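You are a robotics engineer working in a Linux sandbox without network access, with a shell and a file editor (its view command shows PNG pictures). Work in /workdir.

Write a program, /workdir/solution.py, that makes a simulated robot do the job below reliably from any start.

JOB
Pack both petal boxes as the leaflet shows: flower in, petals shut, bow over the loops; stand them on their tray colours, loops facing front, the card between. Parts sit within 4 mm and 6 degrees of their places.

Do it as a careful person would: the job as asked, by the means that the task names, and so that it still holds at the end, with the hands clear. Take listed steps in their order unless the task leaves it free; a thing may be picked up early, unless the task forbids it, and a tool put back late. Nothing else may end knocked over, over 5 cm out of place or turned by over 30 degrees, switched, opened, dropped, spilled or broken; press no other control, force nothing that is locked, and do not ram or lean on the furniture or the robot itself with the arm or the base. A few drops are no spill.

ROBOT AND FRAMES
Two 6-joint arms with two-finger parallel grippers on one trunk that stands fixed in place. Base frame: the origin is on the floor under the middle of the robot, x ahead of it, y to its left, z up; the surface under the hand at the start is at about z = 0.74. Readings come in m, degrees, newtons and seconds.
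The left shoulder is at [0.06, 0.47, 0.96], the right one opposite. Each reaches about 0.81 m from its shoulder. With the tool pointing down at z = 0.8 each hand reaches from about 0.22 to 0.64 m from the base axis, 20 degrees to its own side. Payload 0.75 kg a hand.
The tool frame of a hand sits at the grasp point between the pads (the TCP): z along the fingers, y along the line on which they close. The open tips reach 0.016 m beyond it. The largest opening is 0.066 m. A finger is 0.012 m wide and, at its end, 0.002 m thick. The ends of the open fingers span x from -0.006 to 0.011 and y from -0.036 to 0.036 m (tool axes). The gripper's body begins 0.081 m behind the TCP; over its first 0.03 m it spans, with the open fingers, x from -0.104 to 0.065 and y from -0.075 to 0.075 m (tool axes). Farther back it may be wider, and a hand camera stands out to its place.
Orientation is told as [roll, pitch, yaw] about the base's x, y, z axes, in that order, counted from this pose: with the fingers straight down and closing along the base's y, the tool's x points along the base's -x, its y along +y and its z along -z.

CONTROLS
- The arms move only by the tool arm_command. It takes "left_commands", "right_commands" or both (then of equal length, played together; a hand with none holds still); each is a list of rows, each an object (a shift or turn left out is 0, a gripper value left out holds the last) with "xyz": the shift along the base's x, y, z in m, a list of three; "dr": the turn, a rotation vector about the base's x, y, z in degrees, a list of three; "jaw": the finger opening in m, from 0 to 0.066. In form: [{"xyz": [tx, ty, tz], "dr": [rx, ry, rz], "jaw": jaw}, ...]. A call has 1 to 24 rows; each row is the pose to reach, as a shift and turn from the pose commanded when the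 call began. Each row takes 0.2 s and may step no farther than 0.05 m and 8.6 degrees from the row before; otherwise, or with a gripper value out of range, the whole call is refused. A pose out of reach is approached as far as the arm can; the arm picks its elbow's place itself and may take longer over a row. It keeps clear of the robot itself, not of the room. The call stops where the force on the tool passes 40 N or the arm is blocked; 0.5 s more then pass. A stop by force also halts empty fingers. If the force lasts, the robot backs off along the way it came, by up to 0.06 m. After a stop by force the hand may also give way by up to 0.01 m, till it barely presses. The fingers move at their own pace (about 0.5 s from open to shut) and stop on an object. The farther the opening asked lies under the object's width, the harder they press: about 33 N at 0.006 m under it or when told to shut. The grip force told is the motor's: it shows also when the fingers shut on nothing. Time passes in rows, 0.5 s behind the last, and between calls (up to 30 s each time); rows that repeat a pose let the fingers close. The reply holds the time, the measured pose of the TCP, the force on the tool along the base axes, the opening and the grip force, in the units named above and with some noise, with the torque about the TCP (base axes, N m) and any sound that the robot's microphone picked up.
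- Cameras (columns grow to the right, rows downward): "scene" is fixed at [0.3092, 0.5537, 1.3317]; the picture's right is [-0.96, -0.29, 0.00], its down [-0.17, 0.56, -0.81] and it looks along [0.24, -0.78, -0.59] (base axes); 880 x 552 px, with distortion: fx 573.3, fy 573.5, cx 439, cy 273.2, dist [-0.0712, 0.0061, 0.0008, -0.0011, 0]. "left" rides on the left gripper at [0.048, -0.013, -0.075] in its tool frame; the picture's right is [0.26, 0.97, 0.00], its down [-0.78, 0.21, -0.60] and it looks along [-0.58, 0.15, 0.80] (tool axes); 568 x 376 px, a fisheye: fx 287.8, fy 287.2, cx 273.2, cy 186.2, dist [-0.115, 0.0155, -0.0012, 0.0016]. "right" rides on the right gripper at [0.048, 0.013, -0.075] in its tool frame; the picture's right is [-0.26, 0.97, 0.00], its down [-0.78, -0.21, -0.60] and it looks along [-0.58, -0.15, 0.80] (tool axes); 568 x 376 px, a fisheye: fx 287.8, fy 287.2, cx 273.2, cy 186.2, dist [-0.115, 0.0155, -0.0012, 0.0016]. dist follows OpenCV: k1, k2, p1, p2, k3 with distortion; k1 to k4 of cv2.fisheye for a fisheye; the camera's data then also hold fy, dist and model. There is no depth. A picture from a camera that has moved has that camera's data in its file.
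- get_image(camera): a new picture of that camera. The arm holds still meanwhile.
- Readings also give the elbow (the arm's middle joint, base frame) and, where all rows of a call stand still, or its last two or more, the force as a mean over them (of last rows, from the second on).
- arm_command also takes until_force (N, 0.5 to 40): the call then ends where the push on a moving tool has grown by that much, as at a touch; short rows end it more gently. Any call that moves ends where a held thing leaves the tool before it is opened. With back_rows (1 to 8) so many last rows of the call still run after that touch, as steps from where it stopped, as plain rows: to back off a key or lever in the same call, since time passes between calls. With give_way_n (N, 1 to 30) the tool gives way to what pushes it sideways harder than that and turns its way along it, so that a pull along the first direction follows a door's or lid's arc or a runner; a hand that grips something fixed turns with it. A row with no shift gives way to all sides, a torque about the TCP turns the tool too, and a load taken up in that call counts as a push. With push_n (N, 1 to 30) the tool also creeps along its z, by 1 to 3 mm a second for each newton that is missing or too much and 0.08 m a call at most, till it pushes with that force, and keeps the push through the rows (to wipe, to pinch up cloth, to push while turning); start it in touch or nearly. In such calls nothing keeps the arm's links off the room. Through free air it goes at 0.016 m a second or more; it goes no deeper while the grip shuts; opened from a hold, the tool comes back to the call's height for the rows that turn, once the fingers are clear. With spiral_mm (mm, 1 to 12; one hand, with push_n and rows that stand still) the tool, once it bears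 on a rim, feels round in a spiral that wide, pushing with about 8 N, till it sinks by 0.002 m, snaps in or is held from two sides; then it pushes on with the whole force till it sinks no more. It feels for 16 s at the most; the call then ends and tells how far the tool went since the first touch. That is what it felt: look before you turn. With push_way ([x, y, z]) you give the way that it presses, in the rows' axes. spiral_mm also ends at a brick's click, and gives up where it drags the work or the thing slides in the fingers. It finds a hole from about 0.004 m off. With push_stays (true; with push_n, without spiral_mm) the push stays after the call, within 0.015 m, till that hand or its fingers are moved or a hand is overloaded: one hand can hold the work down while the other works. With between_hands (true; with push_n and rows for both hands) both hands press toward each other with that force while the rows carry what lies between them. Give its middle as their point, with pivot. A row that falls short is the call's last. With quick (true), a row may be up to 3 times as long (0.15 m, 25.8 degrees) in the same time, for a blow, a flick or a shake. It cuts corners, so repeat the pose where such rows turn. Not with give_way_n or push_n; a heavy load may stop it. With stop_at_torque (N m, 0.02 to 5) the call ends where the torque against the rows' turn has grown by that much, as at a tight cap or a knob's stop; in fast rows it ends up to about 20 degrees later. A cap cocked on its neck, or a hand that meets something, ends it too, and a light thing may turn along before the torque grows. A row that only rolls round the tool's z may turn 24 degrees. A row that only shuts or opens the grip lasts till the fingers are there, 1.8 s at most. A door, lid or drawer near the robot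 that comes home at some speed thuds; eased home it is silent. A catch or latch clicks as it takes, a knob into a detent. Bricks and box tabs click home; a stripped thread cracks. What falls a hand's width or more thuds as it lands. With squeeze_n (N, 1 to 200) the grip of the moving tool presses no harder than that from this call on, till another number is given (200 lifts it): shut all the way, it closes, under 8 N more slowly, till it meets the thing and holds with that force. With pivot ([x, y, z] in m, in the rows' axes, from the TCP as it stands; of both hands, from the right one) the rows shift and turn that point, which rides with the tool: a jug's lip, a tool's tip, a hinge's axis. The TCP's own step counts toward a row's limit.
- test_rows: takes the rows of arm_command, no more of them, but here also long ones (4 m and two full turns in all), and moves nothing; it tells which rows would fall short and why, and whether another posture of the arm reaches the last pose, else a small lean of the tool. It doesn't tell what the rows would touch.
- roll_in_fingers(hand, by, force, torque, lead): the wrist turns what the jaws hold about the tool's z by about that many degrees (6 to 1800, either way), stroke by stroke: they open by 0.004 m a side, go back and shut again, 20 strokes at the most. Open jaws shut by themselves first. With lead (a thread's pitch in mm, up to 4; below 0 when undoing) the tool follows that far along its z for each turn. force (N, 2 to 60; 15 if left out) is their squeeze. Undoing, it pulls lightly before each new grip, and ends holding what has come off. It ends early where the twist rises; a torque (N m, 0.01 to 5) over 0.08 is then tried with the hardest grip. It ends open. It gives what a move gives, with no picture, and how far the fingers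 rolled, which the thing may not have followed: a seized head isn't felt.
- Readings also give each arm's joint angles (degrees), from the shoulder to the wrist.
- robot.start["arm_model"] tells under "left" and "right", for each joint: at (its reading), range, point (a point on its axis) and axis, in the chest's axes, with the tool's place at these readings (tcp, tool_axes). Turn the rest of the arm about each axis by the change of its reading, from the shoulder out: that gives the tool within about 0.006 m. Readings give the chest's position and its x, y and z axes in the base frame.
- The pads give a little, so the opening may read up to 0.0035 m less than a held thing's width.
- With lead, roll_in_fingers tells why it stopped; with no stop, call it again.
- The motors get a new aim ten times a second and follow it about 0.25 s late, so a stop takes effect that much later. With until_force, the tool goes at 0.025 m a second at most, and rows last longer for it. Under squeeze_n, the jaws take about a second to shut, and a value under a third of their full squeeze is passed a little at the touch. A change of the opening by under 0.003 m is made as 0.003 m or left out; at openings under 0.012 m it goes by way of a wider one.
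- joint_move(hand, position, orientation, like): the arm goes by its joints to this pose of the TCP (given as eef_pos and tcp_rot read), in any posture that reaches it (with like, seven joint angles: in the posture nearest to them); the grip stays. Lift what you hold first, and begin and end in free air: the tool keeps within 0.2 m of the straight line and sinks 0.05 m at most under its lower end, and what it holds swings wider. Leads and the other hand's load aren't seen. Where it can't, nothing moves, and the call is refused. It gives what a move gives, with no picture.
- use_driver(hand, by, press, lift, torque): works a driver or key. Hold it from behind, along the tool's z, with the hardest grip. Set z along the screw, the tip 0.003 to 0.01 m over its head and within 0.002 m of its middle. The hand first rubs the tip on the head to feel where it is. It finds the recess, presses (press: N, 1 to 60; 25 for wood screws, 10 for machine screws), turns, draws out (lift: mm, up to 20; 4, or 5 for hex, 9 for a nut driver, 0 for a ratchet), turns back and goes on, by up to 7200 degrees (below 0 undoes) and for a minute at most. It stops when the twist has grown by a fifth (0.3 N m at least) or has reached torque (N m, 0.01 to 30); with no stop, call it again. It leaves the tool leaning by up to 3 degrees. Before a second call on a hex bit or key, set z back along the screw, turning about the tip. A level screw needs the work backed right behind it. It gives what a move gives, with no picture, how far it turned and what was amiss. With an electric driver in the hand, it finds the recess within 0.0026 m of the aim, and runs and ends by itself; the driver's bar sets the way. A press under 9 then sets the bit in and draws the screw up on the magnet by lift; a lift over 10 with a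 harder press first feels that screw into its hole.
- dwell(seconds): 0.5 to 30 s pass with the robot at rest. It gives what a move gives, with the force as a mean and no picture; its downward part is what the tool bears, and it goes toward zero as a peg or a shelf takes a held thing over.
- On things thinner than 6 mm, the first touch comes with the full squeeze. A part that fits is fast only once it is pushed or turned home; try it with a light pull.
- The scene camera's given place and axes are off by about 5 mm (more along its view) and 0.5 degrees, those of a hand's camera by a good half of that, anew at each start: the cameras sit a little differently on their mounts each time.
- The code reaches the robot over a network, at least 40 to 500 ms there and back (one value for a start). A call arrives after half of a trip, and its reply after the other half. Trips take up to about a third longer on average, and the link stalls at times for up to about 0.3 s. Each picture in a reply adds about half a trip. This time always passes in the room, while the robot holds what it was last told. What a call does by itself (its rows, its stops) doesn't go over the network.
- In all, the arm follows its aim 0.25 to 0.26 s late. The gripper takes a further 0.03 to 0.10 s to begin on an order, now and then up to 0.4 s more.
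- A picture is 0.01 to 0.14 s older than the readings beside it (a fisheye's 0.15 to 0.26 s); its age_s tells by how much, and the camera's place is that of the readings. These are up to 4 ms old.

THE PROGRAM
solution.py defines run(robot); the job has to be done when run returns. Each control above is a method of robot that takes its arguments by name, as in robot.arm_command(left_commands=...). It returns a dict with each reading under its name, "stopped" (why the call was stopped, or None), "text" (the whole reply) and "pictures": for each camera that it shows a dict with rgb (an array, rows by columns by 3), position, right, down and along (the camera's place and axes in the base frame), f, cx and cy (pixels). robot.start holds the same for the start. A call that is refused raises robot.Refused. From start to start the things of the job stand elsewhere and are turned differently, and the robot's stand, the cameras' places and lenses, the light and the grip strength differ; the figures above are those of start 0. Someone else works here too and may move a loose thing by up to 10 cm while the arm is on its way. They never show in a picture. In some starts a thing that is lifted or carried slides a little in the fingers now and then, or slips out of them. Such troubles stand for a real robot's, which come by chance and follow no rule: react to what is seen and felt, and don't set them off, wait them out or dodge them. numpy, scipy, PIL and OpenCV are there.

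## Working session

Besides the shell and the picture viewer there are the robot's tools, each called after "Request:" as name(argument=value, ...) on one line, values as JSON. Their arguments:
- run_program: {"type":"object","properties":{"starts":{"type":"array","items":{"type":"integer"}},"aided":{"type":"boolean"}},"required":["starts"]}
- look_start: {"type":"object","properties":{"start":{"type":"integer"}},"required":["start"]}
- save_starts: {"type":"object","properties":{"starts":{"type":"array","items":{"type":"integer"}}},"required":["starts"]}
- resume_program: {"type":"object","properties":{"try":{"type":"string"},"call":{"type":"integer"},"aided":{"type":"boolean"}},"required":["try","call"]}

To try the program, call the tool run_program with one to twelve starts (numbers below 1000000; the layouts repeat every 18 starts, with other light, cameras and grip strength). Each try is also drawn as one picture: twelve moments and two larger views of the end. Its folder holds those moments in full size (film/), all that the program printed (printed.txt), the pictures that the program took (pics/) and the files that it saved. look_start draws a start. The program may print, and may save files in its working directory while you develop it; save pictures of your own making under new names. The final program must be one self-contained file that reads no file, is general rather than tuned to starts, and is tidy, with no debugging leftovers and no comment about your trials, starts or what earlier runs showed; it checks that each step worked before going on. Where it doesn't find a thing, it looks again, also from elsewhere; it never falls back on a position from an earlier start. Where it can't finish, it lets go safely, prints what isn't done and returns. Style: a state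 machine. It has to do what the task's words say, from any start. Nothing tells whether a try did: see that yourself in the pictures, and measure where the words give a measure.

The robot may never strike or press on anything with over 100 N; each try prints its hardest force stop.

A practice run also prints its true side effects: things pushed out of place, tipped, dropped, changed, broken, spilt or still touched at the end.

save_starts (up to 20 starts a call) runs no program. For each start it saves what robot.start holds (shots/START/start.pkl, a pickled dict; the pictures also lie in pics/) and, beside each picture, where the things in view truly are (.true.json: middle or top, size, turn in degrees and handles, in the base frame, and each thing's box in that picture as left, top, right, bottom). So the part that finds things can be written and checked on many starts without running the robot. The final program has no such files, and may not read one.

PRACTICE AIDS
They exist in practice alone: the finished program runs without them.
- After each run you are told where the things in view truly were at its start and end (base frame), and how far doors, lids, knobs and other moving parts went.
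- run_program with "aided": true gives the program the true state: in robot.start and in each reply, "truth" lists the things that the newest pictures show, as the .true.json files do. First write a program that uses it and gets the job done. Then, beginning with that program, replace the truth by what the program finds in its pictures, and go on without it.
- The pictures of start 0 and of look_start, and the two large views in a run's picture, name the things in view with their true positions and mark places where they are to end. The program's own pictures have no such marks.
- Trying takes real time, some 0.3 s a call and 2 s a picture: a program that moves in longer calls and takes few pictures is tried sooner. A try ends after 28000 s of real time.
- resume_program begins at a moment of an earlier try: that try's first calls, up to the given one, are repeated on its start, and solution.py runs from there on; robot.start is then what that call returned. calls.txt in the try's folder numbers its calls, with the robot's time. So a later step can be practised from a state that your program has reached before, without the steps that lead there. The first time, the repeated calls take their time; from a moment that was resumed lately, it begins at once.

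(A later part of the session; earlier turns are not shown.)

Request:
run_program(starts=[311,312,313,314,315,316,317,318,319,320,321,322], aided=true)

```text
start 311: the program ran to its end; ended at 711 s after 450 calls; force stops 0; side effects: none; picture: runs/090_start311/film.png
truly, at the start (base frame, m): wooden favour tray middle [0.487, -0.017, 0.749], turned -86.0 degrees; green favour box middle [0.302, 0.021, 0.74], turned -6.0 degrees; yellow wax rose middle [0.399, 0.183, 0.755], turned -36.0 degrees; ribbon bow middle [0.537, 0.184, 0.746], turned 5.0 degrees; pink favour box middle [0.362, -0.145, 0.74], turned -160.0 degrees; purple wax peony middle [0.271, -0.295, 0.75], turned 83.0 degrees; ribbon bow middle [0.37, -0.247, 0.746], turned 8.0 degrees; greeting card middle [0.479, -0.275, 0.773], turned -95.0 degrees; green box left petal middle [0.307, 0.072, 0.752], turned to 72.2 degrees (shut 0.0, open 70.0); green box back loop petal middle [0.359, 0.016, 0.757], turned to 72.1 degrees (shut 0.0, open 70.0); green box front loop petal middle [0.246, 0.027, 0.757], turned to 72.1 degrees (shut 0.0, open 70.0); green box right petal middle [0.297, -0.029, 0.752], turned to 72.2 degrees (shut 0.0, open 70.0); pink box back loop petal middle [0.309, -0.165, 0.757], turned to 72.1 degrees (shut 0.0, open 70.0); pink box left petal middle [0.38, -0.193, 0.752], turned to 72.2 degrees (shut 0.0, open 70.0); pink box right petal middle [0.345, -0.098, 0.752], turned to 72.2 degrees (shut 0.0, open 70.0); pink box front loop petal middle [0.416, -0.126, 0.757], turned to 72.1 degrees (shut 0.0, open 70.0)
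truly, at the end (base frame, m): wooden favour tray middle [0.329, -0.002, 0.749], turned -90.0 degrees; green favour box middle [0.328, 0.088, 0.746], turned -176.0 degrees; yellow wax rose middle [0.329, 0.089, 0.762], turned 180.0 degrees; ribbon bow middle [0.327, 0.088, 0.81], turned -176.0 degrees; pink favour box middle [0.329, -0.092, 0.746], turned -4.0 degrees; purple wax peony middle [0.329, -0.091, 0.757], turned -163.0 degrees; ribbon bow middle [0.328, -0.092, 0.81], turned 176.0 degrees; greeting card middle [0.329, -0.002, 0.771], turned -88.0 degrees; green wax tablet middle [0.359, 0.575, 0.785], turned -90.0 degrees; brass finial middle [0.239, 0.58, 0.755], turned -90.0 degrees; pink wax tablet middle [0.439, 0.575, 0.785], turned -90.0 degrees; tablet holder middle [0.399, 0.615, 0.75], turned -90.0 degrees; blue wax tablet middle [0.439, 0.655, 0.785], turned -90.0 degrees; card holder middle [0.478, -0.276, 0.75], turned -96.0 degrees; pink box right petal middle [0.328, -0.118, 0.772], turned to 4.8 degrees (shut 0.0, open 70.0); green box right petal middle [0.326, 0.115, 0.772], turned to 5.2 degrees (shut 0.0, open 70.0)
truly, parts that move: green box left petal turns from 0 (shut) to 70 (open) degrees: 72.2 at the start, -0 to 84 on the way, 4.7 at the end; green box back loop petal turns from 0 (shut) to 70 (open) degrees: 72.1 at the start, -0 to 72.1 on the way, -0 at the end; green box front loop petal turns from 0 (shut) to 70 (open) degrees: 72.1 at the start, -0 to 72.1 on the way, -0 at the end; green box right petal turns from 0 (shut) to 70 (open) degrees: 72.2 at the start, -0 to 73.2 on the way, 5.2 at the end; pink box back loop petal turns from 0 (shut) to 70 (open) degrees: 72.1 at the start, -0 to 72.1 on the way, -0 at the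 end; pink box left petal turns from 0 (shut) to 70 (open) degrees: 72.2 at the start, -0 to 84 on the way, 5 at the end; pink box right petal turns from 0 (shut) to 70 (open) degrees: 72.2 at the start, -0 to 84 on the way, 4.8 at the end; pink box front loop petal turns from 0 (shut) to 70 (open) degrees: 72.1 at the start, -0 to 72.1 on the way, -0 at the end

start 312: the program ran to its end; ended at 675 s after 458 calls; force stops 0; side effects: none; picture: runs/090_start312/film.png
truly, at the start (base frame, m): wooden favour tray middle [0.538, -0.063, 0.749], turned -84.0 degrees; green favour box middle [0.378, 0.114, 0.74], turned -67.0 degrees; yellow wax rose middle [0.419, -0.038, 0.755], turned -23.0 degrees; ribbon bow middle [0.328, 0.003, 0.746], turned -176.0 degrees; pink favour box middle [0.31, -0.083, 0.74], turned -105.0 degrees; purple wax peony middle [0.429, -0.343, 0.75], turned 62.0 degrees; ribbon bow middle [0.529, -0.287, 0.746], turned -4.0 degrees; greeting card middle [0.622, -0.273, 0.773], turned -97.0 degrees; pink box front loop petal middle [0.324, -0.028, 0.757], turned to 72.1 degrees (shut 0.0, open 70.0); green box right petal middle [0.332, 0.094, 0.752], turned to 72.2 degrees (shut 0.0, open 70.0); pink box right petal middle [0.261, -0.07, 0.752], turned to 72.2 degrees (shut 0.0, open 70.0); green box back loop petal middle [0.4, 0.062, 0.757], turned to 72.1 degrees (shut 0.0, open 70.0); pink box back loop petal middle [0.295, -0.138, 0.757], turned to 72.1 degrees (shut 0.0, open 70.0); green box front loop petal middle [0.355, 0.166, 0.757], turned to 72.1 degrees (shut 0.0, open 70.0); pink box left petal middle [0.358, -0.096, 0.752], turned to 72.2 degrees (shut 0.0, open 70.0); green box left petal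 middle [0.424, 0.134, 0.752], turned to 72.2 degrees (shut 0.0, open 70.0)
truly, at the end (base frame, m): wooden favour tray middle [0.336, 0.002, 0.749], turned -90.0 degrees; green favour box middle [0.336, 0.092, 0.746], turned -176.0 degrees; ribbon bow middle [0.335, 0.092, 0.81], turned 4.0 degrees; pink favour box middle [0.335, -0.088, 0.746], turned -4.0 degrees; ribbon bow middle [0.334, -0.088, 0.81], turned 176.0 degrees; greeting card middle [0.336, 0.002, 0.771], turned -89.0 degrees; green wax tablet middle [0.409, 0.525, 0.785], turned -90.0 degrees; yellow wax tablet middle [0.409, 0.605, 0.785], turned -90.0 degrees; tablet holder middle [0.449, 0.565, 0.75], turned -90.0 degrees; blue wax tablet middle [0.489, 0.605, 0.785], turned -90.0 degrees; pink box right petal middle [0.333, -0.115, 0.772], turned to 5.1 degrees (shut 0.0, open 70.0); green box right petal middle [0.334, 0.119, 0.772], turned to 4.8 degrees (shut 0.0, open 70.0); pink box front loop petal middle [0.314, -0.086, 0.779], turned to -0.0 degrees (shut 0.0, open 70.0); pink box back loop petal middle [0.357, -0.089, 0.779], turned to -0.0 degrees (shut 0.0, open 70.0); green box back loop petal middle [0.315, 0.091, 0.779], turned to -0.0 degrees (shut 0.0, open 70.0); green box front loop petal middle [0.357, 0.093, 0.779], turned to -0.0 degrees (shut 0.0, open 70.0)
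truly, parts that move: pink box front loop petal turns from 0 (shut) to 70 (open) degrees: 72.1 at the start, -0 to 72.1 on the way, -0 at the end; green box right petal turns from 0 (shut) to 70 (open) degrees: 72.2 at the start, -0 to 84 on the way, 4.8 at the end; pink box right petal turns from 0 (shut) to 70 (open) degrees: 72.2 at the start, -0 to 73.7 on the way, 5.1 at the end; green box back loop petal turns from 0 (shut) to 70 (open) degrees: 72.1 at the start, -0 to 72.1 on the way, -0 at the end; pink box back loop petal turns from 0 (shut) to 70 (open) degrees: 72.1 at the start, -0 to 72.1 on the way, -0 at the end; green box front loop petal turns from 0 (shut) to 70 (open) degrees: 72.1 at the start, -0 to 72.1 on the way, -0 at the end; pink box left petal turns from 0 (shut) to 70 (open) degrees: 72.2 at the start, -0 to 84 on the way, 4.6 at the end; green box left petal turns from 0 (shut) to 70 (open) degrees: 72.2 at the start, -0 to 84 on the way, 4.9 at the end

start 313: the program ran to its end; ended at 613 s after 404 calls; force stops 0; side effects: none; picture: runs/090_start313/film.png
truly, at the start (base frame, m): wooden favour tray middle [0.502, -0.042, 0.749], turned -91.0 degrees; green favour box middle [0.397, 0.125, 0.74], turned -49.0 degrees; yellow wax rose middle [0.494, 0.175, 0.755], turned -58.0 degrees; ribbon bow middle [0.323, 0.31, 0.746], turned -149.0 degrees; pink favour box middle [0.311, -0.132, 0.74], turned 62.0 degrees; purple wax peony middle [0.399, -0.394, 0.75], turned 167.0 degrees; ribbon bow middle [0.406, -0.037, 0.746], turned 106.0 degrees; greeting card middle [0.491, -0.292, 0.773], turned -113.0 degrees; pink box front loop petal middle [0.284, -0.182, 0.757], turned to 72.1 degrees (shut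 0.0, open 70.0); pink box back loop petal middle [0.338, -0.082, 0.757], turned to 72.1 degrees (shut 0.0, open 70.0); pink box right petal middle [0.355, -0.156, 0.752], turned to 72.2 degrees (shut 0.0, open 70.0); pink box left petal middle [0.266, -0.108, 0.752], turned to 72.2 degrees (shut 0.0, open 70.0); green box right petal middle [0.36, 0.091, 0.752], turned to 72.2 degrees (shut 0.0, open 70.0); green box front loop petal middle [0.36, 0.167, 0.757], turned to 72.1 degrees (shut 0.0, open 70.0); green box back loop petal middle [0.435, 0.082, 0.757], turned to 72.1 degrees (shut 0.0, open 70.0); green box left petal middle [0.435, 0.158, 0.752], turned to 72.2 degrees (shut 0.0, open 70.0)
truly, at the end (base frame, m): wooden favour tray middle [0.338, -0.001, 0.749], turned -90.0 degrees; green favour box middle [0.337, 0.089, 0.746], turned -176.0 degrees; yellow wax rose middle [0.338, 0.087, 0.762], turned -172.0 degrees; ribbon bow middle [0.338, 0.089, 0.81], turned 4.0 degrees; pink favour box middle [0.339, -0.091, 0.746], turned 176.0 degrees; purple wax peony middle [0.339, -0.092, 0.757], turned -136.0 degrees; ribbon bow middle [0.338, -0.091, 0.81], turned 177.0 degrees; greeting card middle [0.338, -0.002, 0.771], turned -88.0 degrees; green wax tablet middle [0.359, 0.575, 0.785], turned -90.0 degrees; brass finial middle [0.239, 0.58, 0.755], turned -90.0 degrees; pink wax tablet middle [0.439, 0.575, 0.785], turned -90.0 degrees; yellow wax tablet middle [0.359, 0.655, 0.785], turned -90.0 degrees; tablet holder middle [0.399, 0.615, 0.75], turned -90.0 degrees; blue wax tablet middle [0.439, 0.655, 0.785], turned -90.0 degrees; card holder middle [0.49, -0.292, 0.75], turned -112.0 degrees; pink box left petal middle [0.337, -0.118, 0.772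], turned to 5.4 degrees (shut 0.0, open 70.0)
truly, parts that move: pink box front loop petal turns from 0 (shut) to 70 (open) degrees: 72.1 at the start, -0 to 72.1 on the way, -0 at the end; pink box back loop petal turns from 0 (shut) to 70 (open) degrees: 72.1 at the start, -0 to 72.1 on the way, -0 at the end; pink box right petal turns from 0 (shut) to 70 (open) degrees: 72.2 at the start, -0 to 84 on the way, 4.5 at the end; pink box left petal turns from 0 (shut) to 70 (open) degrees: 72.2 at the start, -0 to 74.6 on the way, 5.4 at the end; green box right petal turns from 0 (shut) to 70 (open) degrees: 72.2 at the start, -0 to 84 on the way, 5 at the end; green box front loop petal turns from 0 (shut) to 70 (open) degrees: 72.1 at the start, -0 to 72.1 on the way, -0 at the end; green box back loop petal turns from 0 (shut) to 70 (open) degrees: 72.1 at the start, -0 to 72.1 on the way, -0 at the end; green box left petal turns from 0 (shut) to 70 (open) degrees: 72.2 at the start, -0 to 84 on the way, 4.7 at the end

start 314: the program ran to its end; ended at 851 s after 465 calls; force stops 0; side effects: none; picture: runs/090_start314/film.png
truly, at the start (base frame, m): wooden favour tray middle [0.557, -0.061, 0.749], turned -94.0 degrees; green favour box middle [0.348, -0.223, 0.74], turned -24.0 degrees; yellow wax rose middle [0.252, 0.259, 0.755], turned 107.0 degrees; ribbon bow middle [0.402, 0.106, 0.746], turned -96.0 degrees; pink favour box middle [0.381, -0.369, 0.74], turned 23.0 degrees; purple wax peony middle [0.434, -0.157, 0.75], turned 55.0 degrees; ribbon bow middle [0.367, -0.046, 0.746], turned -70.0 degrees; greeting card middle [0.52, -0.277, 0.773], turned -76.0 degrees; green box front loop petal middle [0.296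, -0.2, 0.757], turned to 72.1 degrees (shut 0.0, open 70.0); green box left petal middle [0.368, -0.177, 0.752], turned to 72.2 degrees (shut 0.0, open 70.0); green box right petal middle [0.328, -0.269, 0.752], turned to 72.2 degrees (shut 0.0, open 70.0); green box back loop petal middle [0.4, -0.245, 0.757], turned to 72.1 degrees (shut 0.0, open 70.0); pink box left petal middle [0.361, -0.323, 0.752], turned to 72.2 degrees (shut 0.0, open 70.0); pink box front loop petal middle [0.329, -0.392, 0.757], turned to 72.1 degrees (shut 0.0, open 70.0); pink box back loop petal middle [0.433, -0.347, 0.757], turned to 72.1 degrees (shut 0.0, open 70.0); card holder middle [0.52, -0.277, 0.75], turned -76.0 degrees
truly, at the end (base frame, m): wooden favour tray middle [0.332, -0.002, 0.749], turned -90.0 degrees; green favour box middle [0.332, 0.088, 0.746], turned -176.0 degrees; yellow wax rose middle [0.332, 0.088, 0.762], turned 52.0 degrees; ribbon bow middle [0.331, 0.088, 0.81], turned -176.0 degrees; pink favour box middle [0.333, -0.092, 0.746], turned 176.0 degrees; purple wax peony middle [0.333, -0.092, 0.757], turned 103.0 degrees; ribbon bow middle [0.334, -0.092, 0.81], turned -4.0 degrees; greeting card middle [0.332, -0.002, 0.771], turned -89.0 degrees; green wax tablet middle [0.409, 0.525, 0.785], turned -90.0 degrees; yellow wax tablet middle [0.409, 0.605, 0.785], turned -90.0 degrees; tablet holder middle [0.449, 0.565, 0.75], turned -90.0 degrees; card holder middle [0.519, -0.277, 0.75], turned -76.0 degrees; pink box left petal middle [0.331, -0.118, 0.772], turned to 4.9 degrees (shut 0.0, open 70.0); green box right petal middle [0.33, 0.115, 0.772], turned to 4.5 degrees (shut 0.0, open 70.0); pink box back loop petal middle [0.311, -0.09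, 0.779], turned to -0.0 degrees (shut 0.0, open 70.0); pink box front loop petal middle [0.354, -0.093, 0.779], turned to -0.0 degrees (shut 0.0, open 70.0)
truly, parts that move: green box front loop petal turns from 0 (shut) to 70 (open) degrees: 72.1 at the start, -0 to 72.1 on the way, -0 at the end; green box left petal turns from 0 (shut) to 70 (open) degrees: 72.2 at the start, -0 to 84 on the way, 5.3 at the end; green box right petal turns from 0 (shut) to 70 (open) degrees: 72.2 at the start, -0 to 84 on the way, 4.5 at the end; green box back loop petal turns from 0 (shut) to 70 (open) degrees: 72.1 at the start, -0 to 72.1 on the way, -0 at the end; pink box left petal turns from 0 (shut) to 70 (open) degrees: 72.2 at the start, -0 to 72.8 on the way, 4.9 at the end; pink box front loop petal turns from 0 (shut) to 70 (open) degrees: 72.1 at the start, -0 to 72.1 on the way, -0 at the end; pink box back loop petal turns from 0 (shut) to 70 (open) degrees: 72.1 at the start, -0 to 72.1 on the way, -0 at the end; pink box right petal turns from 0 (shut) to 70 (open) degrees: 72.2 at the start, -0 to 84 on the way, 4.9 at the end

start 315: the program ran to its end; ended at 665 s after 453 calls; force stops 0; side effects: none; picture: runs/090_start315/film.png
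truly, at the start (base frame, m): wooden favour tray middle [0.51, -0.004, 0.749], turned -80.0 degrees; green favour box middle [0.374, -0.015, 0.74], turned 61.0 degrees; yellow wax rose middle [0.258, 0.172, 0.755], turned -19.0 degrees; ribbon bow middle [0.438, 0.282, 0.746], turned 169.0 degrees; pink favour box middle [0.398, -0.227, 0.74], turned 99.0 degrees; purple wax peony middle [0.394, -0.398, 0.75], turned -135.0 degrees; ribbon bow middle [0.259, -0.261, 0.746], turned 107.0 degrees; greeting card middle [0.519, -0.218, 0.773], turned -95.0 degrees; green box back loop petal middle [0.401, 0.035, 0.757], turned to 72.1 degrees (shut 0.0, open 70.0); green box left petal middle [0.33, 0.01, 0.752], turned to 72.2 degrees (shut 0.0, open 70.0); pink box back loop petal middle [0.389, -0.171, 0.757], turned to 72.1 degrees (shut 0.0, open 70.0); pink box left petal middle [0.348, -0.235, 0.752], turned to 72.2 degrees (shut 0.0, open 70.0); pink box front loop petal middle [0.407, -0.283, 0.757], turned to 72.1 degrees (shut 0.0, open 70.0); pink box right petal middle [0.448, -0.219, 0.752], turned to 72.2 degrees (shut 0.0, open 70.0); green box front loop petal middle [0.346, -0.065, 0.757], turned to 72.1 degrees (shut 0.0, open 70.0); green box right petal middle [0.418, -0.039, 0.752], turned to 72.2 degrees (shut 0.0, open 70.0)
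truly, at the end (base frame, m): wooden favour tray middle [0.339, -0.003, 0.749], turned -89.0 degrees; green favour box middle [0.338, 0.087, 0.746], turned -175.0 degrees; yellow wax rose middle [0.338, 0.087, 0.762], turned -74.0 degrees; ribbon bow middle [0.339, 0.087, 0.81], turned 5.0 degrees; pink favour box middle [0.341, -0.093, 0.746], turned 177.0 degrees; purple wax peony middle [0.341, -0.091, 0.757], turned -79.0 degrees; ribbon bow middle [0.34, -0.092, 0.81], turned 177.0 degrees; greeting card middle [0.339, -0.002, 0.771], turned -88.0 degrees; green wax tablet middle [0.359, 0.575, 0.785], turned -90.0 degrees; pink wax tablet middle [0.439, 0.575, 0.785], turned -90.0 degrees; tablet holder middle [0.399, 0.615, 0.75], turned -90.0 degrees; blue wax tablet middle [0.439, 0.655, 0.785], turned -90.0 degrees; green box right petal middle [0.335, 0.114, 0.772], turned to 4.8 degrees (shut 0.0, open 70.0); pink box left petal middle [0.339, -0.119, 0.772], turned to 5.2 degrees (shut 0.0, open 70.0); card holder middle [0.517, -0.217, 0.75], turned -96.0 degrees; green box back loop petal middle [0.316, 0.085, 0.779], turned to -0.0 degrees (shut 0.0, open 70.0)
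truly, parts that move: green box back loop petal turns from 0 (shut) to 70 (open) degrees: 72.1 at the start, -0 to 72.4 on the way, -0 at the end; green box left petal turns from 0 (shut) to 70 (open) degrees: 72.2 at the start, -0 to 84 on the way, 4.9 at the end; pink box back loop petal turns from 0 (shut) to 70 (open) degrees: 72.1 at the start, -0 to 72.1 on the way, -0 at the end; pink box left petal turns from 0 (shut) to 70 (open) degrees: 72.2 at the start, -0 to 84 on the way, 5.2 at the end; pink box front loop petal turns from 0 (shut) to 70 (open) degrees: 72.1 at the start, -0 to 72.1 on the way, -0 at the end; pink box right petal turns from 0 (shut) to 70 (open) degrees: 72.2 at the start, -0 to 84 on the way, 4.6 at the end; green box front loop petal turns from 0 (shut) to 70 (open) degrees: 72.1 at the start, -0 to 72.4 on the way, -0 at the end; green box right petal turns from 0 (shut) to 70 (open) degrees: 72.2 at the start, -0 to 75.1 on the way, 4.8 at the end
FETCH_TRAY: the tray is no longer before the fingers

start 316: the program ran to its end; ended at 750 s after 488 calls; force stops 0; side effects: none; picture: runs/090_start316/film.png
truly, at the start (base frame, m): wooden favour tray middle [0.572, -0.06, 0.749], turned -103.0 degrees; green favour box middle [0.41, 0.061, 0.74], turned -173.0 degrees; yellow wax rose middle [0.477, 0.335, 0.755], turned -32.0 degrees; ribbon bow middle [0.602, 0.183, 0.746], turned -80.0 degrees; pink favour box middle [0.413, -0.065, 0.74], turned -145.0 degrees; purple wax peony middle [0.31, -0.331, 0.75], turned 143.0 degrees; ribbon bow middle [0.44, -0.406, 0.746], turned 143.0 degrees; greeting card middle [0.652, -0.321, 0.773], turned -62.0 degrees; green box back loop petal middle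 [0.354, 0.054, 0.757], turned to 72.1 degrees (shut 0.0, open 70.0); green box right petal middle [0.404, 0.111, 0.752], turned to 72.2 degrees (shut 0.0, open 70.0); pink box right petal middle [0.384, -0.024, 0.752], turned to 72.2 degrees (shut 0.0, open 70.0); pink box back loop petal middle [0.366, -0.098, 0.757], turned to 72.1 degrees (shut 0.0, open 70.0); green box left petal middle [0.416, 0.011, 0.752], turned to 72.2 degrees (shut 0.0, open 70.0); pink box left petal middle [0.442, -0.107, 0.752], turned to 72.2 degrees (shut 0.0, open 70.0); green box front loop petal middle [0.466, 0.068, 0.757], turned to 72.1 degrees (shut 0.0, open 70.0); pink box front loop petal middle [0.46, -0.033, 0.757], turned to 72.1 degrees (shut 0.0, open 70.0)
truly, at the end (base frame, m): wooden favour tray middle [0.336, -0.006, 0.749], turned -90.0 degrees; green favour box middle [0.336, 0.084, 0.746], turned 4.0 degrees; yellow wax rose middle [0.336, 0.083, 0.762], turned -86.0 degrees; ribbon bow middle [0.334, 0.084, 0.81], turned -176.0 degrees; pink favour box middle [0.336, -0.096, 0.746], turned -4.0 degrees; purple wax peony middle [0.335, -0.096, 0.757], turned -164.0 degrees; ribbon bow middle [0.335, -0.096, 0.81], turned -4.0 degrees; greeting card middle [0.336, -0.007, 0.771], turned -89.0 degrees; green wax tablet middle [0.409, 0.575, 0.785], turned -90.0 degrees; yellow wax tablet middle [0.409, 0.655, 0.785], turned -90.0 degrees; pink wax tablet middle [0.489, 0.575, 0.785], turned -90.0 degrees; tablet holder middle [0.449, 0.615, 0.75], turned -90.0 degrees; blue wax tablet middle [0.489, 0.655, 0.785], turned -90.0 degrees; pink box right petal middle [0.334, -0.123, 0.772], turned to 5.3 degrees (shut 0.0, open 70.0); green box left petal middle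 [0.334, 0.11, 0.772], turned to 5.0 degrees (shut 0.0, open 70.0); pink box front loop petal middle [0.315, -0.095, 0.779], turned to -0.0 degrees (shut 0.0, open 70.0)
truly, parts that move: green box back loop petal turns from 0 (shut) to 70 (open) degrees: 72.1 at the start, -0 to 72.1 on the way, -0 at the end; green box right petal turns from 0 (shut) to 70 (open) degrees: 72.2 at the start, -0 to 84 on the way, 5.3 at the end; pink box right petal turns from 0 (shut) to 70 (open) degrees: 72.2 at the start, -0 to 73 on the way, 5.3 at the end; pink box back loop petal turns from 0 (shut) to 70 (open) degrees: 72.1 at the start, -0 to 72.1 on the way, -0 at the end; green box left petal turns from 0 (shut) to 70 (open) degrees: 72.2 at the start, -0 to 79.1 on the way, 5 at the end; pink box left petal turns from 0 (shut) to 70 (open) degrees: 72.2 at the start, -0 to 84 on the way, 4.4 at the end; green box front loop petal turns from 0 (shut) to 70 (open) degrees: 72.1 at the start, -0 to 72.1 on the way, -0 at the end; pink box front loop petal turns from 0 (shut) to 70 (open) degrees: 72.1 at the start, -0 to 72.1 on the way, -0 at the end

start 317: the program ran to its end; ended at 824 s after 525 calls; force stops 0; side effects: none; picture: runs/090_start317/film.png
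truly, at the start (base frame, m): wooden favour tray middle [0.504, 0.009, 0.749], turned 76.0 degrees; green favour box middle [0.311, 0.022, 0.74], turned -178.0 degrees; yellow wax rose middle [0.442, 0.359, 0.755], turned 98.0 degrees; ribbon bow middle [0.307, 0.285, 0.746], turned 158.0 degrees; pink favour box middle [0.377, -0.188, 0.74], turned -109.0 degrees; purple wax peony middle [0.497, -0.184, 0.75], turned 145.0 degrees; ribbon bow middle [0.385, -0.343, 0.746], turned -123.0 degrees; greeting card middle [0.518, -0.306, 0.773], turned -90.0 degrees; green box right petal middle [0.309, 0.072, 0.752], turned to 72.2 degrees (shut 0.0, open 70.0); green box front loop petal middle [0.368, 0.024, 0.757], turned to 72.1 degrees (shut 0.0, open 70.0); green box back loop petal middle [0.254, 0.02, 0.757], turned to 72.1 degrees (shut 0.0, open 70.0); pink box right petal middle [0.329, -0.172, 0.752], turned to 72.2 degrees (shut 0.0, open 70.0); green box left petal middle [0.313, -0.028, 0.752], turned to 72.2 degrees (shut 0.0, open 70.0); pink box front loop petal middle [0.395, -0.135, 0.757], turned to 72.1 degrees (shut 0.0, open 70.0); pink box back loop petal middle [0.358, -0.242, 0.757], turned to 72.1 degrees (shut 0.0, open 70.0); pink box left petal middle [0.424, -0.205, 0.752], turned to 72.2 degrees (shut 0.0, open 70.0)
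truly, at the end (base frame, m): wooden favour tray middle [0.336, -0.004, 0.749], turned 90.0 degrees; green favour box middle [0.335, -0.094, 0.746], turned -4.0 degrees; yellow wax rose middle [0.335, -0.094, 0.762], turned -147.0 degrees; ribbon bow middle [0.335, 0.086, 0.81], turned 4.0 degrees; pink favour box middle [0.336, 0.086, 0.746], turned 4.0 degrees; ribbon bow middle [0.337, -0.094, 0.81], turned -4.0 degrees; greeting card middle [0.336, -0.004, 0.771], turned -89.0 degrees; green wax tablet middle [0.359, 0.575, 0.785], turned -90.0 degrees; brass finial middle [0.239, 0.58, 0.755], turned -90.0 degrees; pink wax tablet middle [0.439, 0.575, 0.785], turned -90.0 degrees; yellow wax tablet middle [0.359, 0.655, 0.785], turned -90.0 degrees; tablet holder middle [0.399, 0.615, 0.75], turned -90.0 degrees; blue wax tablet middle [0.439, 0.655, 0.785], turned -90.0 degrees; card holder middle [0.519, -0.306, 0.75], turned -91.0 degrees; green box right petal middle [0.334, -0.121, 0.772], turned to 4.7 degrees (shut 0.0, open 70.0); pink box left petal middle [0.334, 0.112, 0.772], turned to 5.4 degrees (shut 0.0, open 70.0)
truly, parts that move: green box right petal turns from 0 (shut) to 70 (open) degrees: 72.2 at the start, -0 to 72.8 on the way, 4.7 at the end; green box front loop petal turns from 0 (shut) to 70 (open) degrees: 72.1 at the start, -0 to 72.1 on the way, -0 at the end; green box back loop petal turns from 0 (shut) to 70 (open) degrees: 72.1 at the start, -0 to 72.1 on the way, -0 at the end; pink box right petal turns from 0 (shut) to 70 (open) degrees: 72.2 at the start, -0 to 84 on the way, 4.8 at the end; green box left petal turns from 0 (shut) to 70 (open) degrees: 72.2 at the start, -0 to 84 on the way, 5.1 at the end; pink box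 front loop petal turns from 0 (shut) to 70 (open) degrees: 72.1 at the start, -0 to 72.1 on the way, -0 at the end; pink box back loop petal turns from 0 (shut) to 70 (open) degrees: 72.1 at the start, -0 to 72.1 on the way, -0 at the end; pink box left petal turns from 0 (shut) to 70 (open) degrees: 72.2 at the start, -0 to 84 on the way, 5.4 at the end

start 318: the program ran to its end; ended at 677 s after 454 calls; force stops 0; side effects: none; picture: runs/090_start318/film.png
truly, at the start (base frame, m): wooden favour tray middle [0.491, -0.019, 0.749], turned -90.0 degrees; green favour box middle [0.314, 0.003, 0.74], turned -26.0 degrees; yellow wax rose middle [0.324, 0.128, 0.755], turned 6.0 degrees; ribbon bow middle [0.378, 0.411, 0.746], turned 145.0 degrees; pink favour box middle [0.369, -0.118, 0.74], turned -12.0 degrees; purple wax peony middle [0.613, -0.215, 0.75], turned 84.0 degrees; ribbon bow middle [0.326, -0.338, 0.746], turned -126.0 degrees; greeting card middle [0.461, -0.27, 0.773], turned -85.0 degrees; card holder middle [0.461, -0.27, 0.75], turned -85.0 degrees; pink box right petal middle [0.359, -0.168, 0.752], turned to 72.2 degrees (shut 0.0, open 70.0); pink box back loop petal middle [0.425, -0.13, 0.757], turned to 72.1 degrees (shut 0.0, open 70.0); green box left petal middle [0.337, 0.048, 0.752], turned to 72.2 degrees (shut 0.0, open 70.0); green box back loop petal middle [0.365, -0.022, 0.757], turned to 72.1 degrees (shut 0.0, open 70.0); green box front loop petal middle [0.263, 0.028, 0.757], turned to 72.1 degrees (shut 0.0, open 70.0); pink box front loop petal middle [0.314, -0.107, 0.757], turned to 72.1 degrees (shut 0.0, open 70.0); green box right petal middle [0.292, -0.042, 0.752], turned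 to 72.2 degrees (shut 0.0, open 70.0)
truly, at the end (base frame, m): wooden favour tray middle [0.337, -0.007, 0.749], turned -91.0 degrees; green favour box middle [0.339, 0.083, 0.746], turned -177.0 degrees; yellow wax rose middle [0.339, 0.083, 0.762], turned -49.0 degrees; ribbon bow middle [0.338, 0.083, 0.81], turned 3.0 degrees; pink favour box middle [0.335, -0.097, 0.746], turned 175.0 degrees; purple wax peony middle [0.334, -0.094, 0.757], turned 168.0 degrees; ribbon bow middle [0.336, -0.097, 0.81], turned -5.0 degrees; greeting card middle [0.337, -0.006, 0.771], turned -90.0 degrees; green wax tablet middle [0.359, 0.575, 0.785], turned -90.0 degrees; brass finial middle [0.239, 0.58, 0.755], turned -90.0 degrees; pink wax tablet middle [0.439, 0.575, 0.785], turned -90.0 degrees; yellow wax tablet middle [0.359, 0.655, 0.785], turned -90.0 degrees; tablet holder middle [0.399, 0.615, 0.75], turned -90.0 degrees; blue wax tablet middle [0.439, 0.655, 0.785], turned -90.0 degrees; card holder middle [0.46, -0.27, 0.75], turned -85.0 degrees; pink box left petal middle [0.332, -0.123, 0.772], turned to 5.1 degrees (shut 0.0, open 70.0)
truly, parts that move: pink box right petal turns from 0 (shut) to 70 (open) degrees: 72.2 at the start, -0 to 84 on the way, 4.7 at the end; pink box back loop petal turns from 0 (shut) to 70 (open) degrees: 72.1 at the start, -0 to 72.1 on the way, -0 at the end; green box left petal turns from 0 (shut) to 70 (open) degrees: 72.2 at the start, -0 to 84 on the way, 4.8 at the end; green box back loop petal turns from 0 (shut) to 70 (open) degrees: 72.1 at the start, -0 to 72.1 on the way, -0 at the end; green box front loop petal turns from 0 (shut) to 70 (open) degrees: 72.1 at the start, -0 to 72.1 on the way, -0 at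 the end; pink box front loop petal turns from 0 (shut) to 70 (open) degrees: 72.1 at the start, -0 to 72.1 on the way, -0 at the end; green box right petal turns from 0 (shut) to 70 (open) degrees: 72.2 at the start, -0 to 73.1 on the way, 5.5 at the end; pink box left petal turns from 0 (shut) to 70 (open) degrees: 72.2 at the start, -0 to 73.1 on the way, 5.1 at the end

start 319: the program ran to its end; ended at 673 s after 435 calls; force stops 0; side effects: none; picture: runs/090_start319/film.png
truly, at the start (base frame, m): wooden favour tray middle [0.473, -0.048, 0.749], turned -81.0 degrees; green favour box middle [0.283, 0.049, 0.74], turned -90.0 degrees; yellow wax rose middle [0.554, 0.172, 0.755], turned 83.0 degrees; ribbon bow middle [0.311, 0.233, 0.746], turned 119.0 degrees; pink favour box middle [0.345, -0.138, 0.74], turned -7.0 degrees; purple wax peony middle [0.262, -0.308, 0.75], turned -2.0 degrees; ribbon bow middle [0.268, -0.214, 0.746], turned -7.0 degrees; greeting card middle [0.434, -0.258, 0.773], turned -92.0 degrees; card holder middle [0.434, -0.258, 0.75], turned -92.0 degrees; pink box back loop petal middle [0.401, -0.145, 0.757], turned to 72.0 degrees (shut 0.0, open 70.0); pink box right petal middle [0.339, -0.188, 0.752], turned to 72.0 degrees (shut 0.0, open 70.0); green box front loop petal middle [0.283, 0.106, 0.757], turned to 72.1 degrees (shut 0.0, open 70.0); green box back loop petal middle [0.283, -0.008, 0.757], turned to 72.1 degrees (shut 0.0, open 70.0); green box left petal middle [0.333, 0.049, 0.752], turned to 72.2 degrees (shut 0.0, open 70.0); green box right petal middle [0.233, 0.049, 0.752], turned to 72.2 degrees (shut 0.0, open 70.0); pink box front loop petal middle [0.289, -0.132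, 0.757], turned to 72.0 degrees (shut 0.0, open 70.0)
truly, at the end (base frame, m): wooden favour tray middle [0.336, -0.009, 0.749], turned -91.0 degrees; green favour box middle [0.337, 0.081, 0.746], turned -177.0 degrees; yellow wax rose middle [0.338, 0.081, 0.762], turned -1.0 degrees; ribbon bow middle [0.338, 0.081, 0.81], turned 3.0 degrees; pink favour box middle [0.334, -0.099, 0.746], turned 175.0 degrees; ribbon bow middle [0.335, -0.099, 0.81], turned 175.0 degrees; greeting card middle [0.336, -0.009, 0.771], turned -90.0 degrees; pink wax tablet middle [0.439, 0.575, 0.785], turned -90.0 degrees; tablet holder middle [0.399, 0.615, 0.75], turned -90.0 degrees; blue wax tablet middle [0.439, 0.655, 0.785], turned -90.0 degrees; card holder middle [0.434, -0.258, 0.75], turned -92.0 degrees; pink box left petal middle [0.332, -0.125, 0.772], turned to 4.8 degrees (shut 0.0, open 70.0); green box right petal middle [0.336, 0.108, 0.772], turned to 5.2 degrees (shut 0.0, open 70.0); pink box back loop petal middle [0.313, -0.097, 0.779], turned to -0.0 degrees (shut 0.0, open 70.0); pink box front loop petal middle [0.355, -0.101, 0.779], turned to -0.0 degrees (shut 0.0, open 70.0); green box back loop petal middle [0.316, 0.08, 0.779], turned to -0.0 degrees (shut 0.0, open 70.0)
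truly, parts that move: pink box back loop petal turns from 0 (shut) to 70 (open) degrees: 72 at the start, -0 to 72 on the way, -0 at the end; pink box right petal turns from 0 (shut) to 70 (open) degrees: 72 at the start, -0 to 84 on the way, 5 at the end; green box front loop petal turns from 0 (shut) to 70 (open) degrees: 72.1 at the start, -0 to 74.9 on the way, -0 at the end; green box back loop petal turns from 0 (shut) to 70 (open) degrees: 72.1 at the start, -0 to 72.1 on the way, -0 at the end; green box left petal turns from 0 (shut) to 70 (open) degrees: 72.2 at the start, -0 to 84 on the way, 4.7 at the end; green box right petal turns from 0 (shut) to 70 (open) degrees: 72.2 at the start, -0 to 72.4 on the way, 5.2 at the end; pink box front loop petal turns from 0 (shut) to 70 (open) degrees: 72 at the start, -0 to 72 on the way, -0 at the end; pink box left petal turns from 0 (shut) to 70 (open) degrees: 72 at the start, -0 to 72.6 on the way, 4.8 at the end

start 320: the program ran to its end; ended at 737 s after 458 calls; force stops 0; side effects: none; picture: runs/090_start320/film.png
truly, at the start (base frame, m): wooden favour tray middle [0.481, -0.052, 0.749], turned -82.0 degrees; green favour box middle [0.44, 0.149, 0.74], turned 31.0 degrees; yellow wax rose middle [0.611, 0.179, 0.755], turned 26.0 degrees; ribbon bow middle [0.244, 0.182, 0.746], turned -108.0 degrees; pink favour box middle [0.288, -0.013, 0.74], turned -28.0 degrees; purple wax peony middle [0.301, -0.204, 0.75], turned 71.0 degrees; ribbon bow middle [0.357, -0.4, 0.746], turned -147.0 degrees; greeting card middle [0.521, -0.344, 0.773], turned -87.0 degrees; green box front loop petal middle [0.392, 0.12, 0.757], turned to 72.1 degrees (shut 0.0, open 70.0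); pink box left petal middle [0.311, 0.032, 0.752], turned to 72.2 degrees (shut 0.0, open 70.0); pink box back loop petal middle [0.338, -0.039, 0.757], turned to 72.1 degrees (shut 0.0, open 70.0); pink box front loop petal middle [0.237, 0.013, 0.757], turned to 72.1 degrees (shut 0.0, open 70.0); green box right petal middle [0.467, 0.106, 0.752], turned to 72.2 degrees (shut 0.0, open 70.0); green box left petal middle [0.414, 0.192, 0.752], turned to 72.2 degrees (shut 0.0, open 70.0); pink box right petal middle [0.264, -0.057, 0.752], turned to 72.2 degrees (shut 0.0, open 70.0); green box back loop petal middle [0.489, 0.179, 0.757], turned to 72.1 degrees (shut 0.0, open 70.0)
truly, at the end (base frame, m): wooden favour tray middle [0.337, -0.003, 0.749], turned -90.0 degrees; green favour box middle [0.337, 0.087, 0.746], turned -176.0 degrees; yellow wax rose middle [0.338, 0.086, 0.762], turned -61.0 degrees; ribbon bow middle [0.336, 0.087, 0.81], turned -176.0 degrees; pink favour box middle [0.337, -0.093, 0.746], turned 176.0 degrees; purple wax peony middle [0.335, -0.091, 0.757], turned 120.0 degrees; ribbon bow middle [0.336, -0.093, 0.81], turned -4.0 degrees; greeting card middle [0.337, -0.003, 0.771], turned -89.0 degrees; green wax tablet middle [0.359, 0.575, 0.785], turned -90.0 degrees; pink wax tablet middle [0.439, 0.575, 0.785], turned -90.0 degrees; tablet holder middle [0.399, 0.615, 0.75], turned -90.0 degrees; blue wax tablet middle [0.439, 0.655, 0.785], turned -90.0 degrees; card holder middle [0.521, -0.344, 0.75], turned -87.0 degrees; pink box left petal middle [0.335, -0.12, 0.772], turned to 5.6 degrees (shut 0.0, open 70.0); green box right petal middle [0.336, 0.113, 0.772], turned to 5.1 degrees (shut 0.0, open 70.0); pink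 box back loop petal middle [0.316, -0.092, 0.779], turned to -0.0 degrees (shut 0.0, open 70.0)
truly, parts that move: green box front loop petal turns from 0 (shut) to 70 (open) degrees: 72.1 at the start, -0 to 72.1 on the way, -0 at the end; pink box left petal turns from 0 (shut) to 70 (open) degrees: 72.2 at the start, -0 to 73.2 on the way, 5.6 at the end; pink box back loop petal turns from 0 (shut) to 70 (open) degrees: 72.1 at the start, -0 to 72.1 on the way, -0 at the end; pink box front loop petal turns from 0 (shut) to 70 (open) degrees: 72.1 at the start, -0 to 74.4 on the way, -0 at the end; green box right petal turns from 0 (shut) to 70 (open) degrees: 72.2 at the start, -0 to 73.3 on the way, 5.1 at the end; green box left petal turns from 0 (shut) to 70 (open) degrees: 72.2 at the start, -0 to 84 on the way, 4.7 at the end; pink box right petal turns from 0 (shut) to 70 (open) degrees: 72.2 at the start, -0 to 84 on the way, 5 at the end; green box back loop petal turns from 0 (shut) to 70 (open) degrees: 72.1 at the start, -0 to 72.1 on the way, -0 at the end
CLEAR: the peony is no longer before the fingers

start 321: the program ran to its end; ended at 991 s after 584 calls; force stops 0; side effects: none; picture: runs/090_start321/film.png
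truly, at the start (base frame, m): wooden favour tray middle [0.594, -0.03, 0.749], turned -90.0 degrees; green favour box middle [0.326, -0.006, 0.74], turned -100.0 degrees; yellow wax rose middle [0.476, -0.049, 0.755], turned 175.0 degrees; ribbon bow middle [0.463, 0.188, 0.746], turned -11.0 degrees; pink favour box middle [0.463, -0.158, 0.74], turned -157.0 degrees; purple wax peony middle [0.443, -0.294, 0.75], turned -14.0 degrees; ribbon bow middle [0.352, -0.14, 0.746], turned -84.0 degrees; greeting card middle [0.584, -0.302, 0.773], turned -111.0 degrees; pink box back loop petal middle [0.411, -0.18, 0.757], turned to 72.1 degrees (shut 0.0, open 70.0); green box front loop petal middle [0.335, 0.05, 0.757], turned to 72.1 degrees (shut 0.0, open 70.0); green box right petal middle [0.276, 0.002, 0.752], turned to 72.2 degrees (shut 0.0, open 70.0); pink box left petal middle [0.482, -0.205, 0.752], turned to 72.2 degrees (shut 0.0, open 70.0); pink box right petal middle [0.444, -0.112, 0.752], turned to 72.2 degrees (shut 0.0, open 70.0); green box back loop petal middle [0.316, -0.062, 0.757], turned to 72.1 degrees (shut 0.0, open 70.0); green box left petal middle [0.376, -0.015, 0.752], turned to 72.2 degrees (shut 0.0, open 70.0); pink box front loop petal middle [0.515, -0.136, 0.757], turned to 72.1 degrees (shut 0.0, open 70.0)
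truly, at the end (base frame, m): wooden favour tray middle [0.346, 0.001, 0.749], turned -96.0 degrees; green favour box middle [0.356, 0.09, 0.746], turned -2.0 degrees; ribbon bow middle [0.355, 0.09, 0.81], turned 178.0 degrees; pink favour box middle [0.337, -0.088, 0.746], turned -10.0 degrees; ribbon bow middle [0.335, -0.088, 0.81], turned -10.0 degrees; greeting card middle [0.346, 0.001, 0.771], turned -95.0 degrees; green wax tablet middle [0.459, 0.575, 0.785], turned -90.0 degrees; pink wax tablet middle [0.539, 0.575, 0.785], turned -90.0 degrees; tablet holder middle [0.499, 0.615, 0.75], turned -90.0 degrees; blue wax tablet middle [0.539, 0.655, 0.785], turned -90.0 degrees; pink box right petal middle [0.332, -0.114, 0.772], turned to 4.8 degrees (shut 0.0, open 70.0); green box left petal middle [0.357, 0.117, 0.772], turned to 5.2 degrees (shut 0.0, open 70.0); green box front loop petal middle [0.335, 0.091, 0.779], turned to -0.0 degrees (shut 0.0, open 70.0); card holder middle [0.586, -0.303, 0.75], turned -112.0 degrees; pink box front loop petal middle [0.316, -0.085, 0.779], turned to -0.0 degrees (shut 0.0, open 70.0); pink box back loop petal middle [0.358, -0.092, 0.779], turned to -0.0 degrees (shut 0.0, open 70.0)
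truly, parts that move: pink box back loop petal turns from 0 (shut) to 70 (open) degrees: 72.1 at the start, -0 to 72.1 on the way, -0 at the end; green box front loop petal turns from 0 (shut) to 70 (open) degrees: 72.1 at the start, -0 to 72.1 on the way, -0 at the end; green box right petal turns from 0 (shut) to 70 (open) degrees: 72.2 at the start, -0 to 84 on the way, 4.6 at the end; pink box left petal turns from 0 (shut) to 70 (open) degrees: 72.2 at the start, -0 to 84 on the way, 5 at the end; pink box right petal turns from 0 (shut) to 70 (open) degrees: 72.2 at the start, -0 to 72.8 on the way, 4.8 at the end; green box back loop petal turns from 0 (shut) to 70 (open) degrees: 72.1 at the start, -0 to 72.1 on the way, -0 at the end; green box left petal turns from 0 (shut) to 70 (open) degrees: 72.2 at the start, -0 to 84 on the way, 5.2 at the end; pink box front loop petal turns from 0 (shut) to 70 (open) degrees: 72.1 at the start, -0 to 72.1 on the way, -0 at the end
FLOWER: a move was stopped: stopped in row 5 (right hand): the held thing left the tool; the commanded pose is now the measured one
FLOWER: the grip on the peony is 42 mm wide

start 322: the program ran to its end; ended at 746 s after 489 calls; force stops 0; side effects: none; picture: runs/090_start322/film.png
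truly, at the start (base frame, m): wooden favour tray middle [0.584, 0.024, 0.749], turned -82.0 degrees; green favour box middle [0.381, 0.165, 0.74], turned 133.0 degrees; yellow wax rose middle [0.514, 0.226, 0.755], turned 72.0 degrees; ribbon bow middle [0.434, -0.061, 0.746], turned 64.0 degrees; pink favour box middle [0.374, -0.146, 0.74], turned 173.0 degrees; purple wax peony middle [0.516, -0.251, 0.75], turned 112.0 degrees; ribbon bow middle [0.291, -0.192, 0.746], turned -21.0 degrees; greeting card middle [0.661, -0.297, 0.773], turned -116.0 degrees; green box left petal middle [0.344, 0.131, 0.752], turned to 72.2 degrees (shut 0.0, open 70.0); pink box back loop petal middle [0.318, -0.139, 0.757], turned to 72.1 degrees (shut 0.0, open 70.0); green box back loop petal middle [0.343, 0.207, 0.757], turned to 72.1 degrees (shut 0.0, open 70.0); green box front loop petal middle [0.419, 0.123, 0.757], turned to 72.1 degrees (shut 0.0, open 70.0); pink box left petal middle [0.367, -0.196, 0.752], turned to 72.2 degrees (shut 0.0, open 70.0); pink box right petal middle [0.38, -0.096, 0.752], turned to 72.2 degrees (shut 0.0, open 70.0); pink box front loop petal middle [0.43, -0.153, 0.757], turned to 72.1 degrees (shut 0.0, open 70.0); green box right petal middle [0.418, 0.199, 0.752], turned to 72.2 degrees (shut 0.0, open 70.0)
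truly, at the end (base frame, m): wooden favour tray middle [0.333, -0.001, 0.749], turned -88.0 degrees; green favour box middle [0.331, 0.089, 0.746], turned 6.0 degrees; yellow wax rose middle [0.332, 0.09, 0.762], turned 17.0 degrees; ribbon bow middle [0.332, 0.089, 0.81], turned 6.0 degrees; pink favour box middle [0.336, -0.091, 0.746], turned -2.0 degrees; purple wax peony middle [0.335, -0.091, 0.757], turned 168.0 degrees; ribbon bow middle [0.335, -0.091, 0.81], turned 178.0 degrees; greeting card middle [0.333, -0.001, 0.771], turned -87.0 degrees; green wax tablet middle [0.409, 0.575, 0.785], turned -90.0 degrees; yellow wax tablet middle [0.409, 0.655, 0.785], turned -90.0 degrees; tablet holder middle [0.449, 0.615, 0.75], turned -90.0 degrees; blue wax tablet middle [0.489, 0.655, 0.785], turned -90.0 degrees; green box left petal middle [0.328, 0.116, 0.772], turned to 5.3 degrees (shut 0.0, open 70.0); pink box right petal middle [0.335, -0.118, 0.772], turned to 5.2 degrees (shut 0.0, open 70.0); pink box front loop petal middle [0.315, -0.09, 0.779], turned to -0.0 degrees (shut 0.0, open 70.0); green box front loop petal middle [0.309, 0.087, 0.779], turned to -0.0 degrees (shut 0.0, open 70.0)
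truly, parts that move: green box left petal turns from 0 (shut) to 70 (open) degrees: 72.2 at the start, -0 to 73 on the way, 5.3 at the end; pink box back loop petal turns from 0 (shut) to 70 (open) degrees: 72.1 at the start, -0 to 72.1 on the way, -0 at the end; green box back loop petal turns from 0 (shut) to 70 (open) degrees: 72.1 at the start, -0 to 72.1 on the way, -0 at the end; green box front loop petal turns from 0 (shut) to 70 (open) degrees: 72.1 at the start, -0 to 72.1 on the way, -0 at the end; pink box left petal turns from 0 (shut) to 70 (open) degrees: 72.2 at the start, -0 to 84 on the way, 4.9 at the end; pink box right petal turns from 0 (shut) to 70 (open) degrees: 72.2 at the start, -0 to 73.6 on the way, 5.2 at the end; pink box front loop petal turns from 0 (shut) to 70 (open) degrees: 72.1 at the start, -0 to 72.1 on the way, -0 at the end; green box right petal turns from 0 (shut) to 70 (open) degrees: 72.2 at the start, -0 to 84 on the way, 4.6 at the end
BOW: the second bow is no longer before the fingers
```

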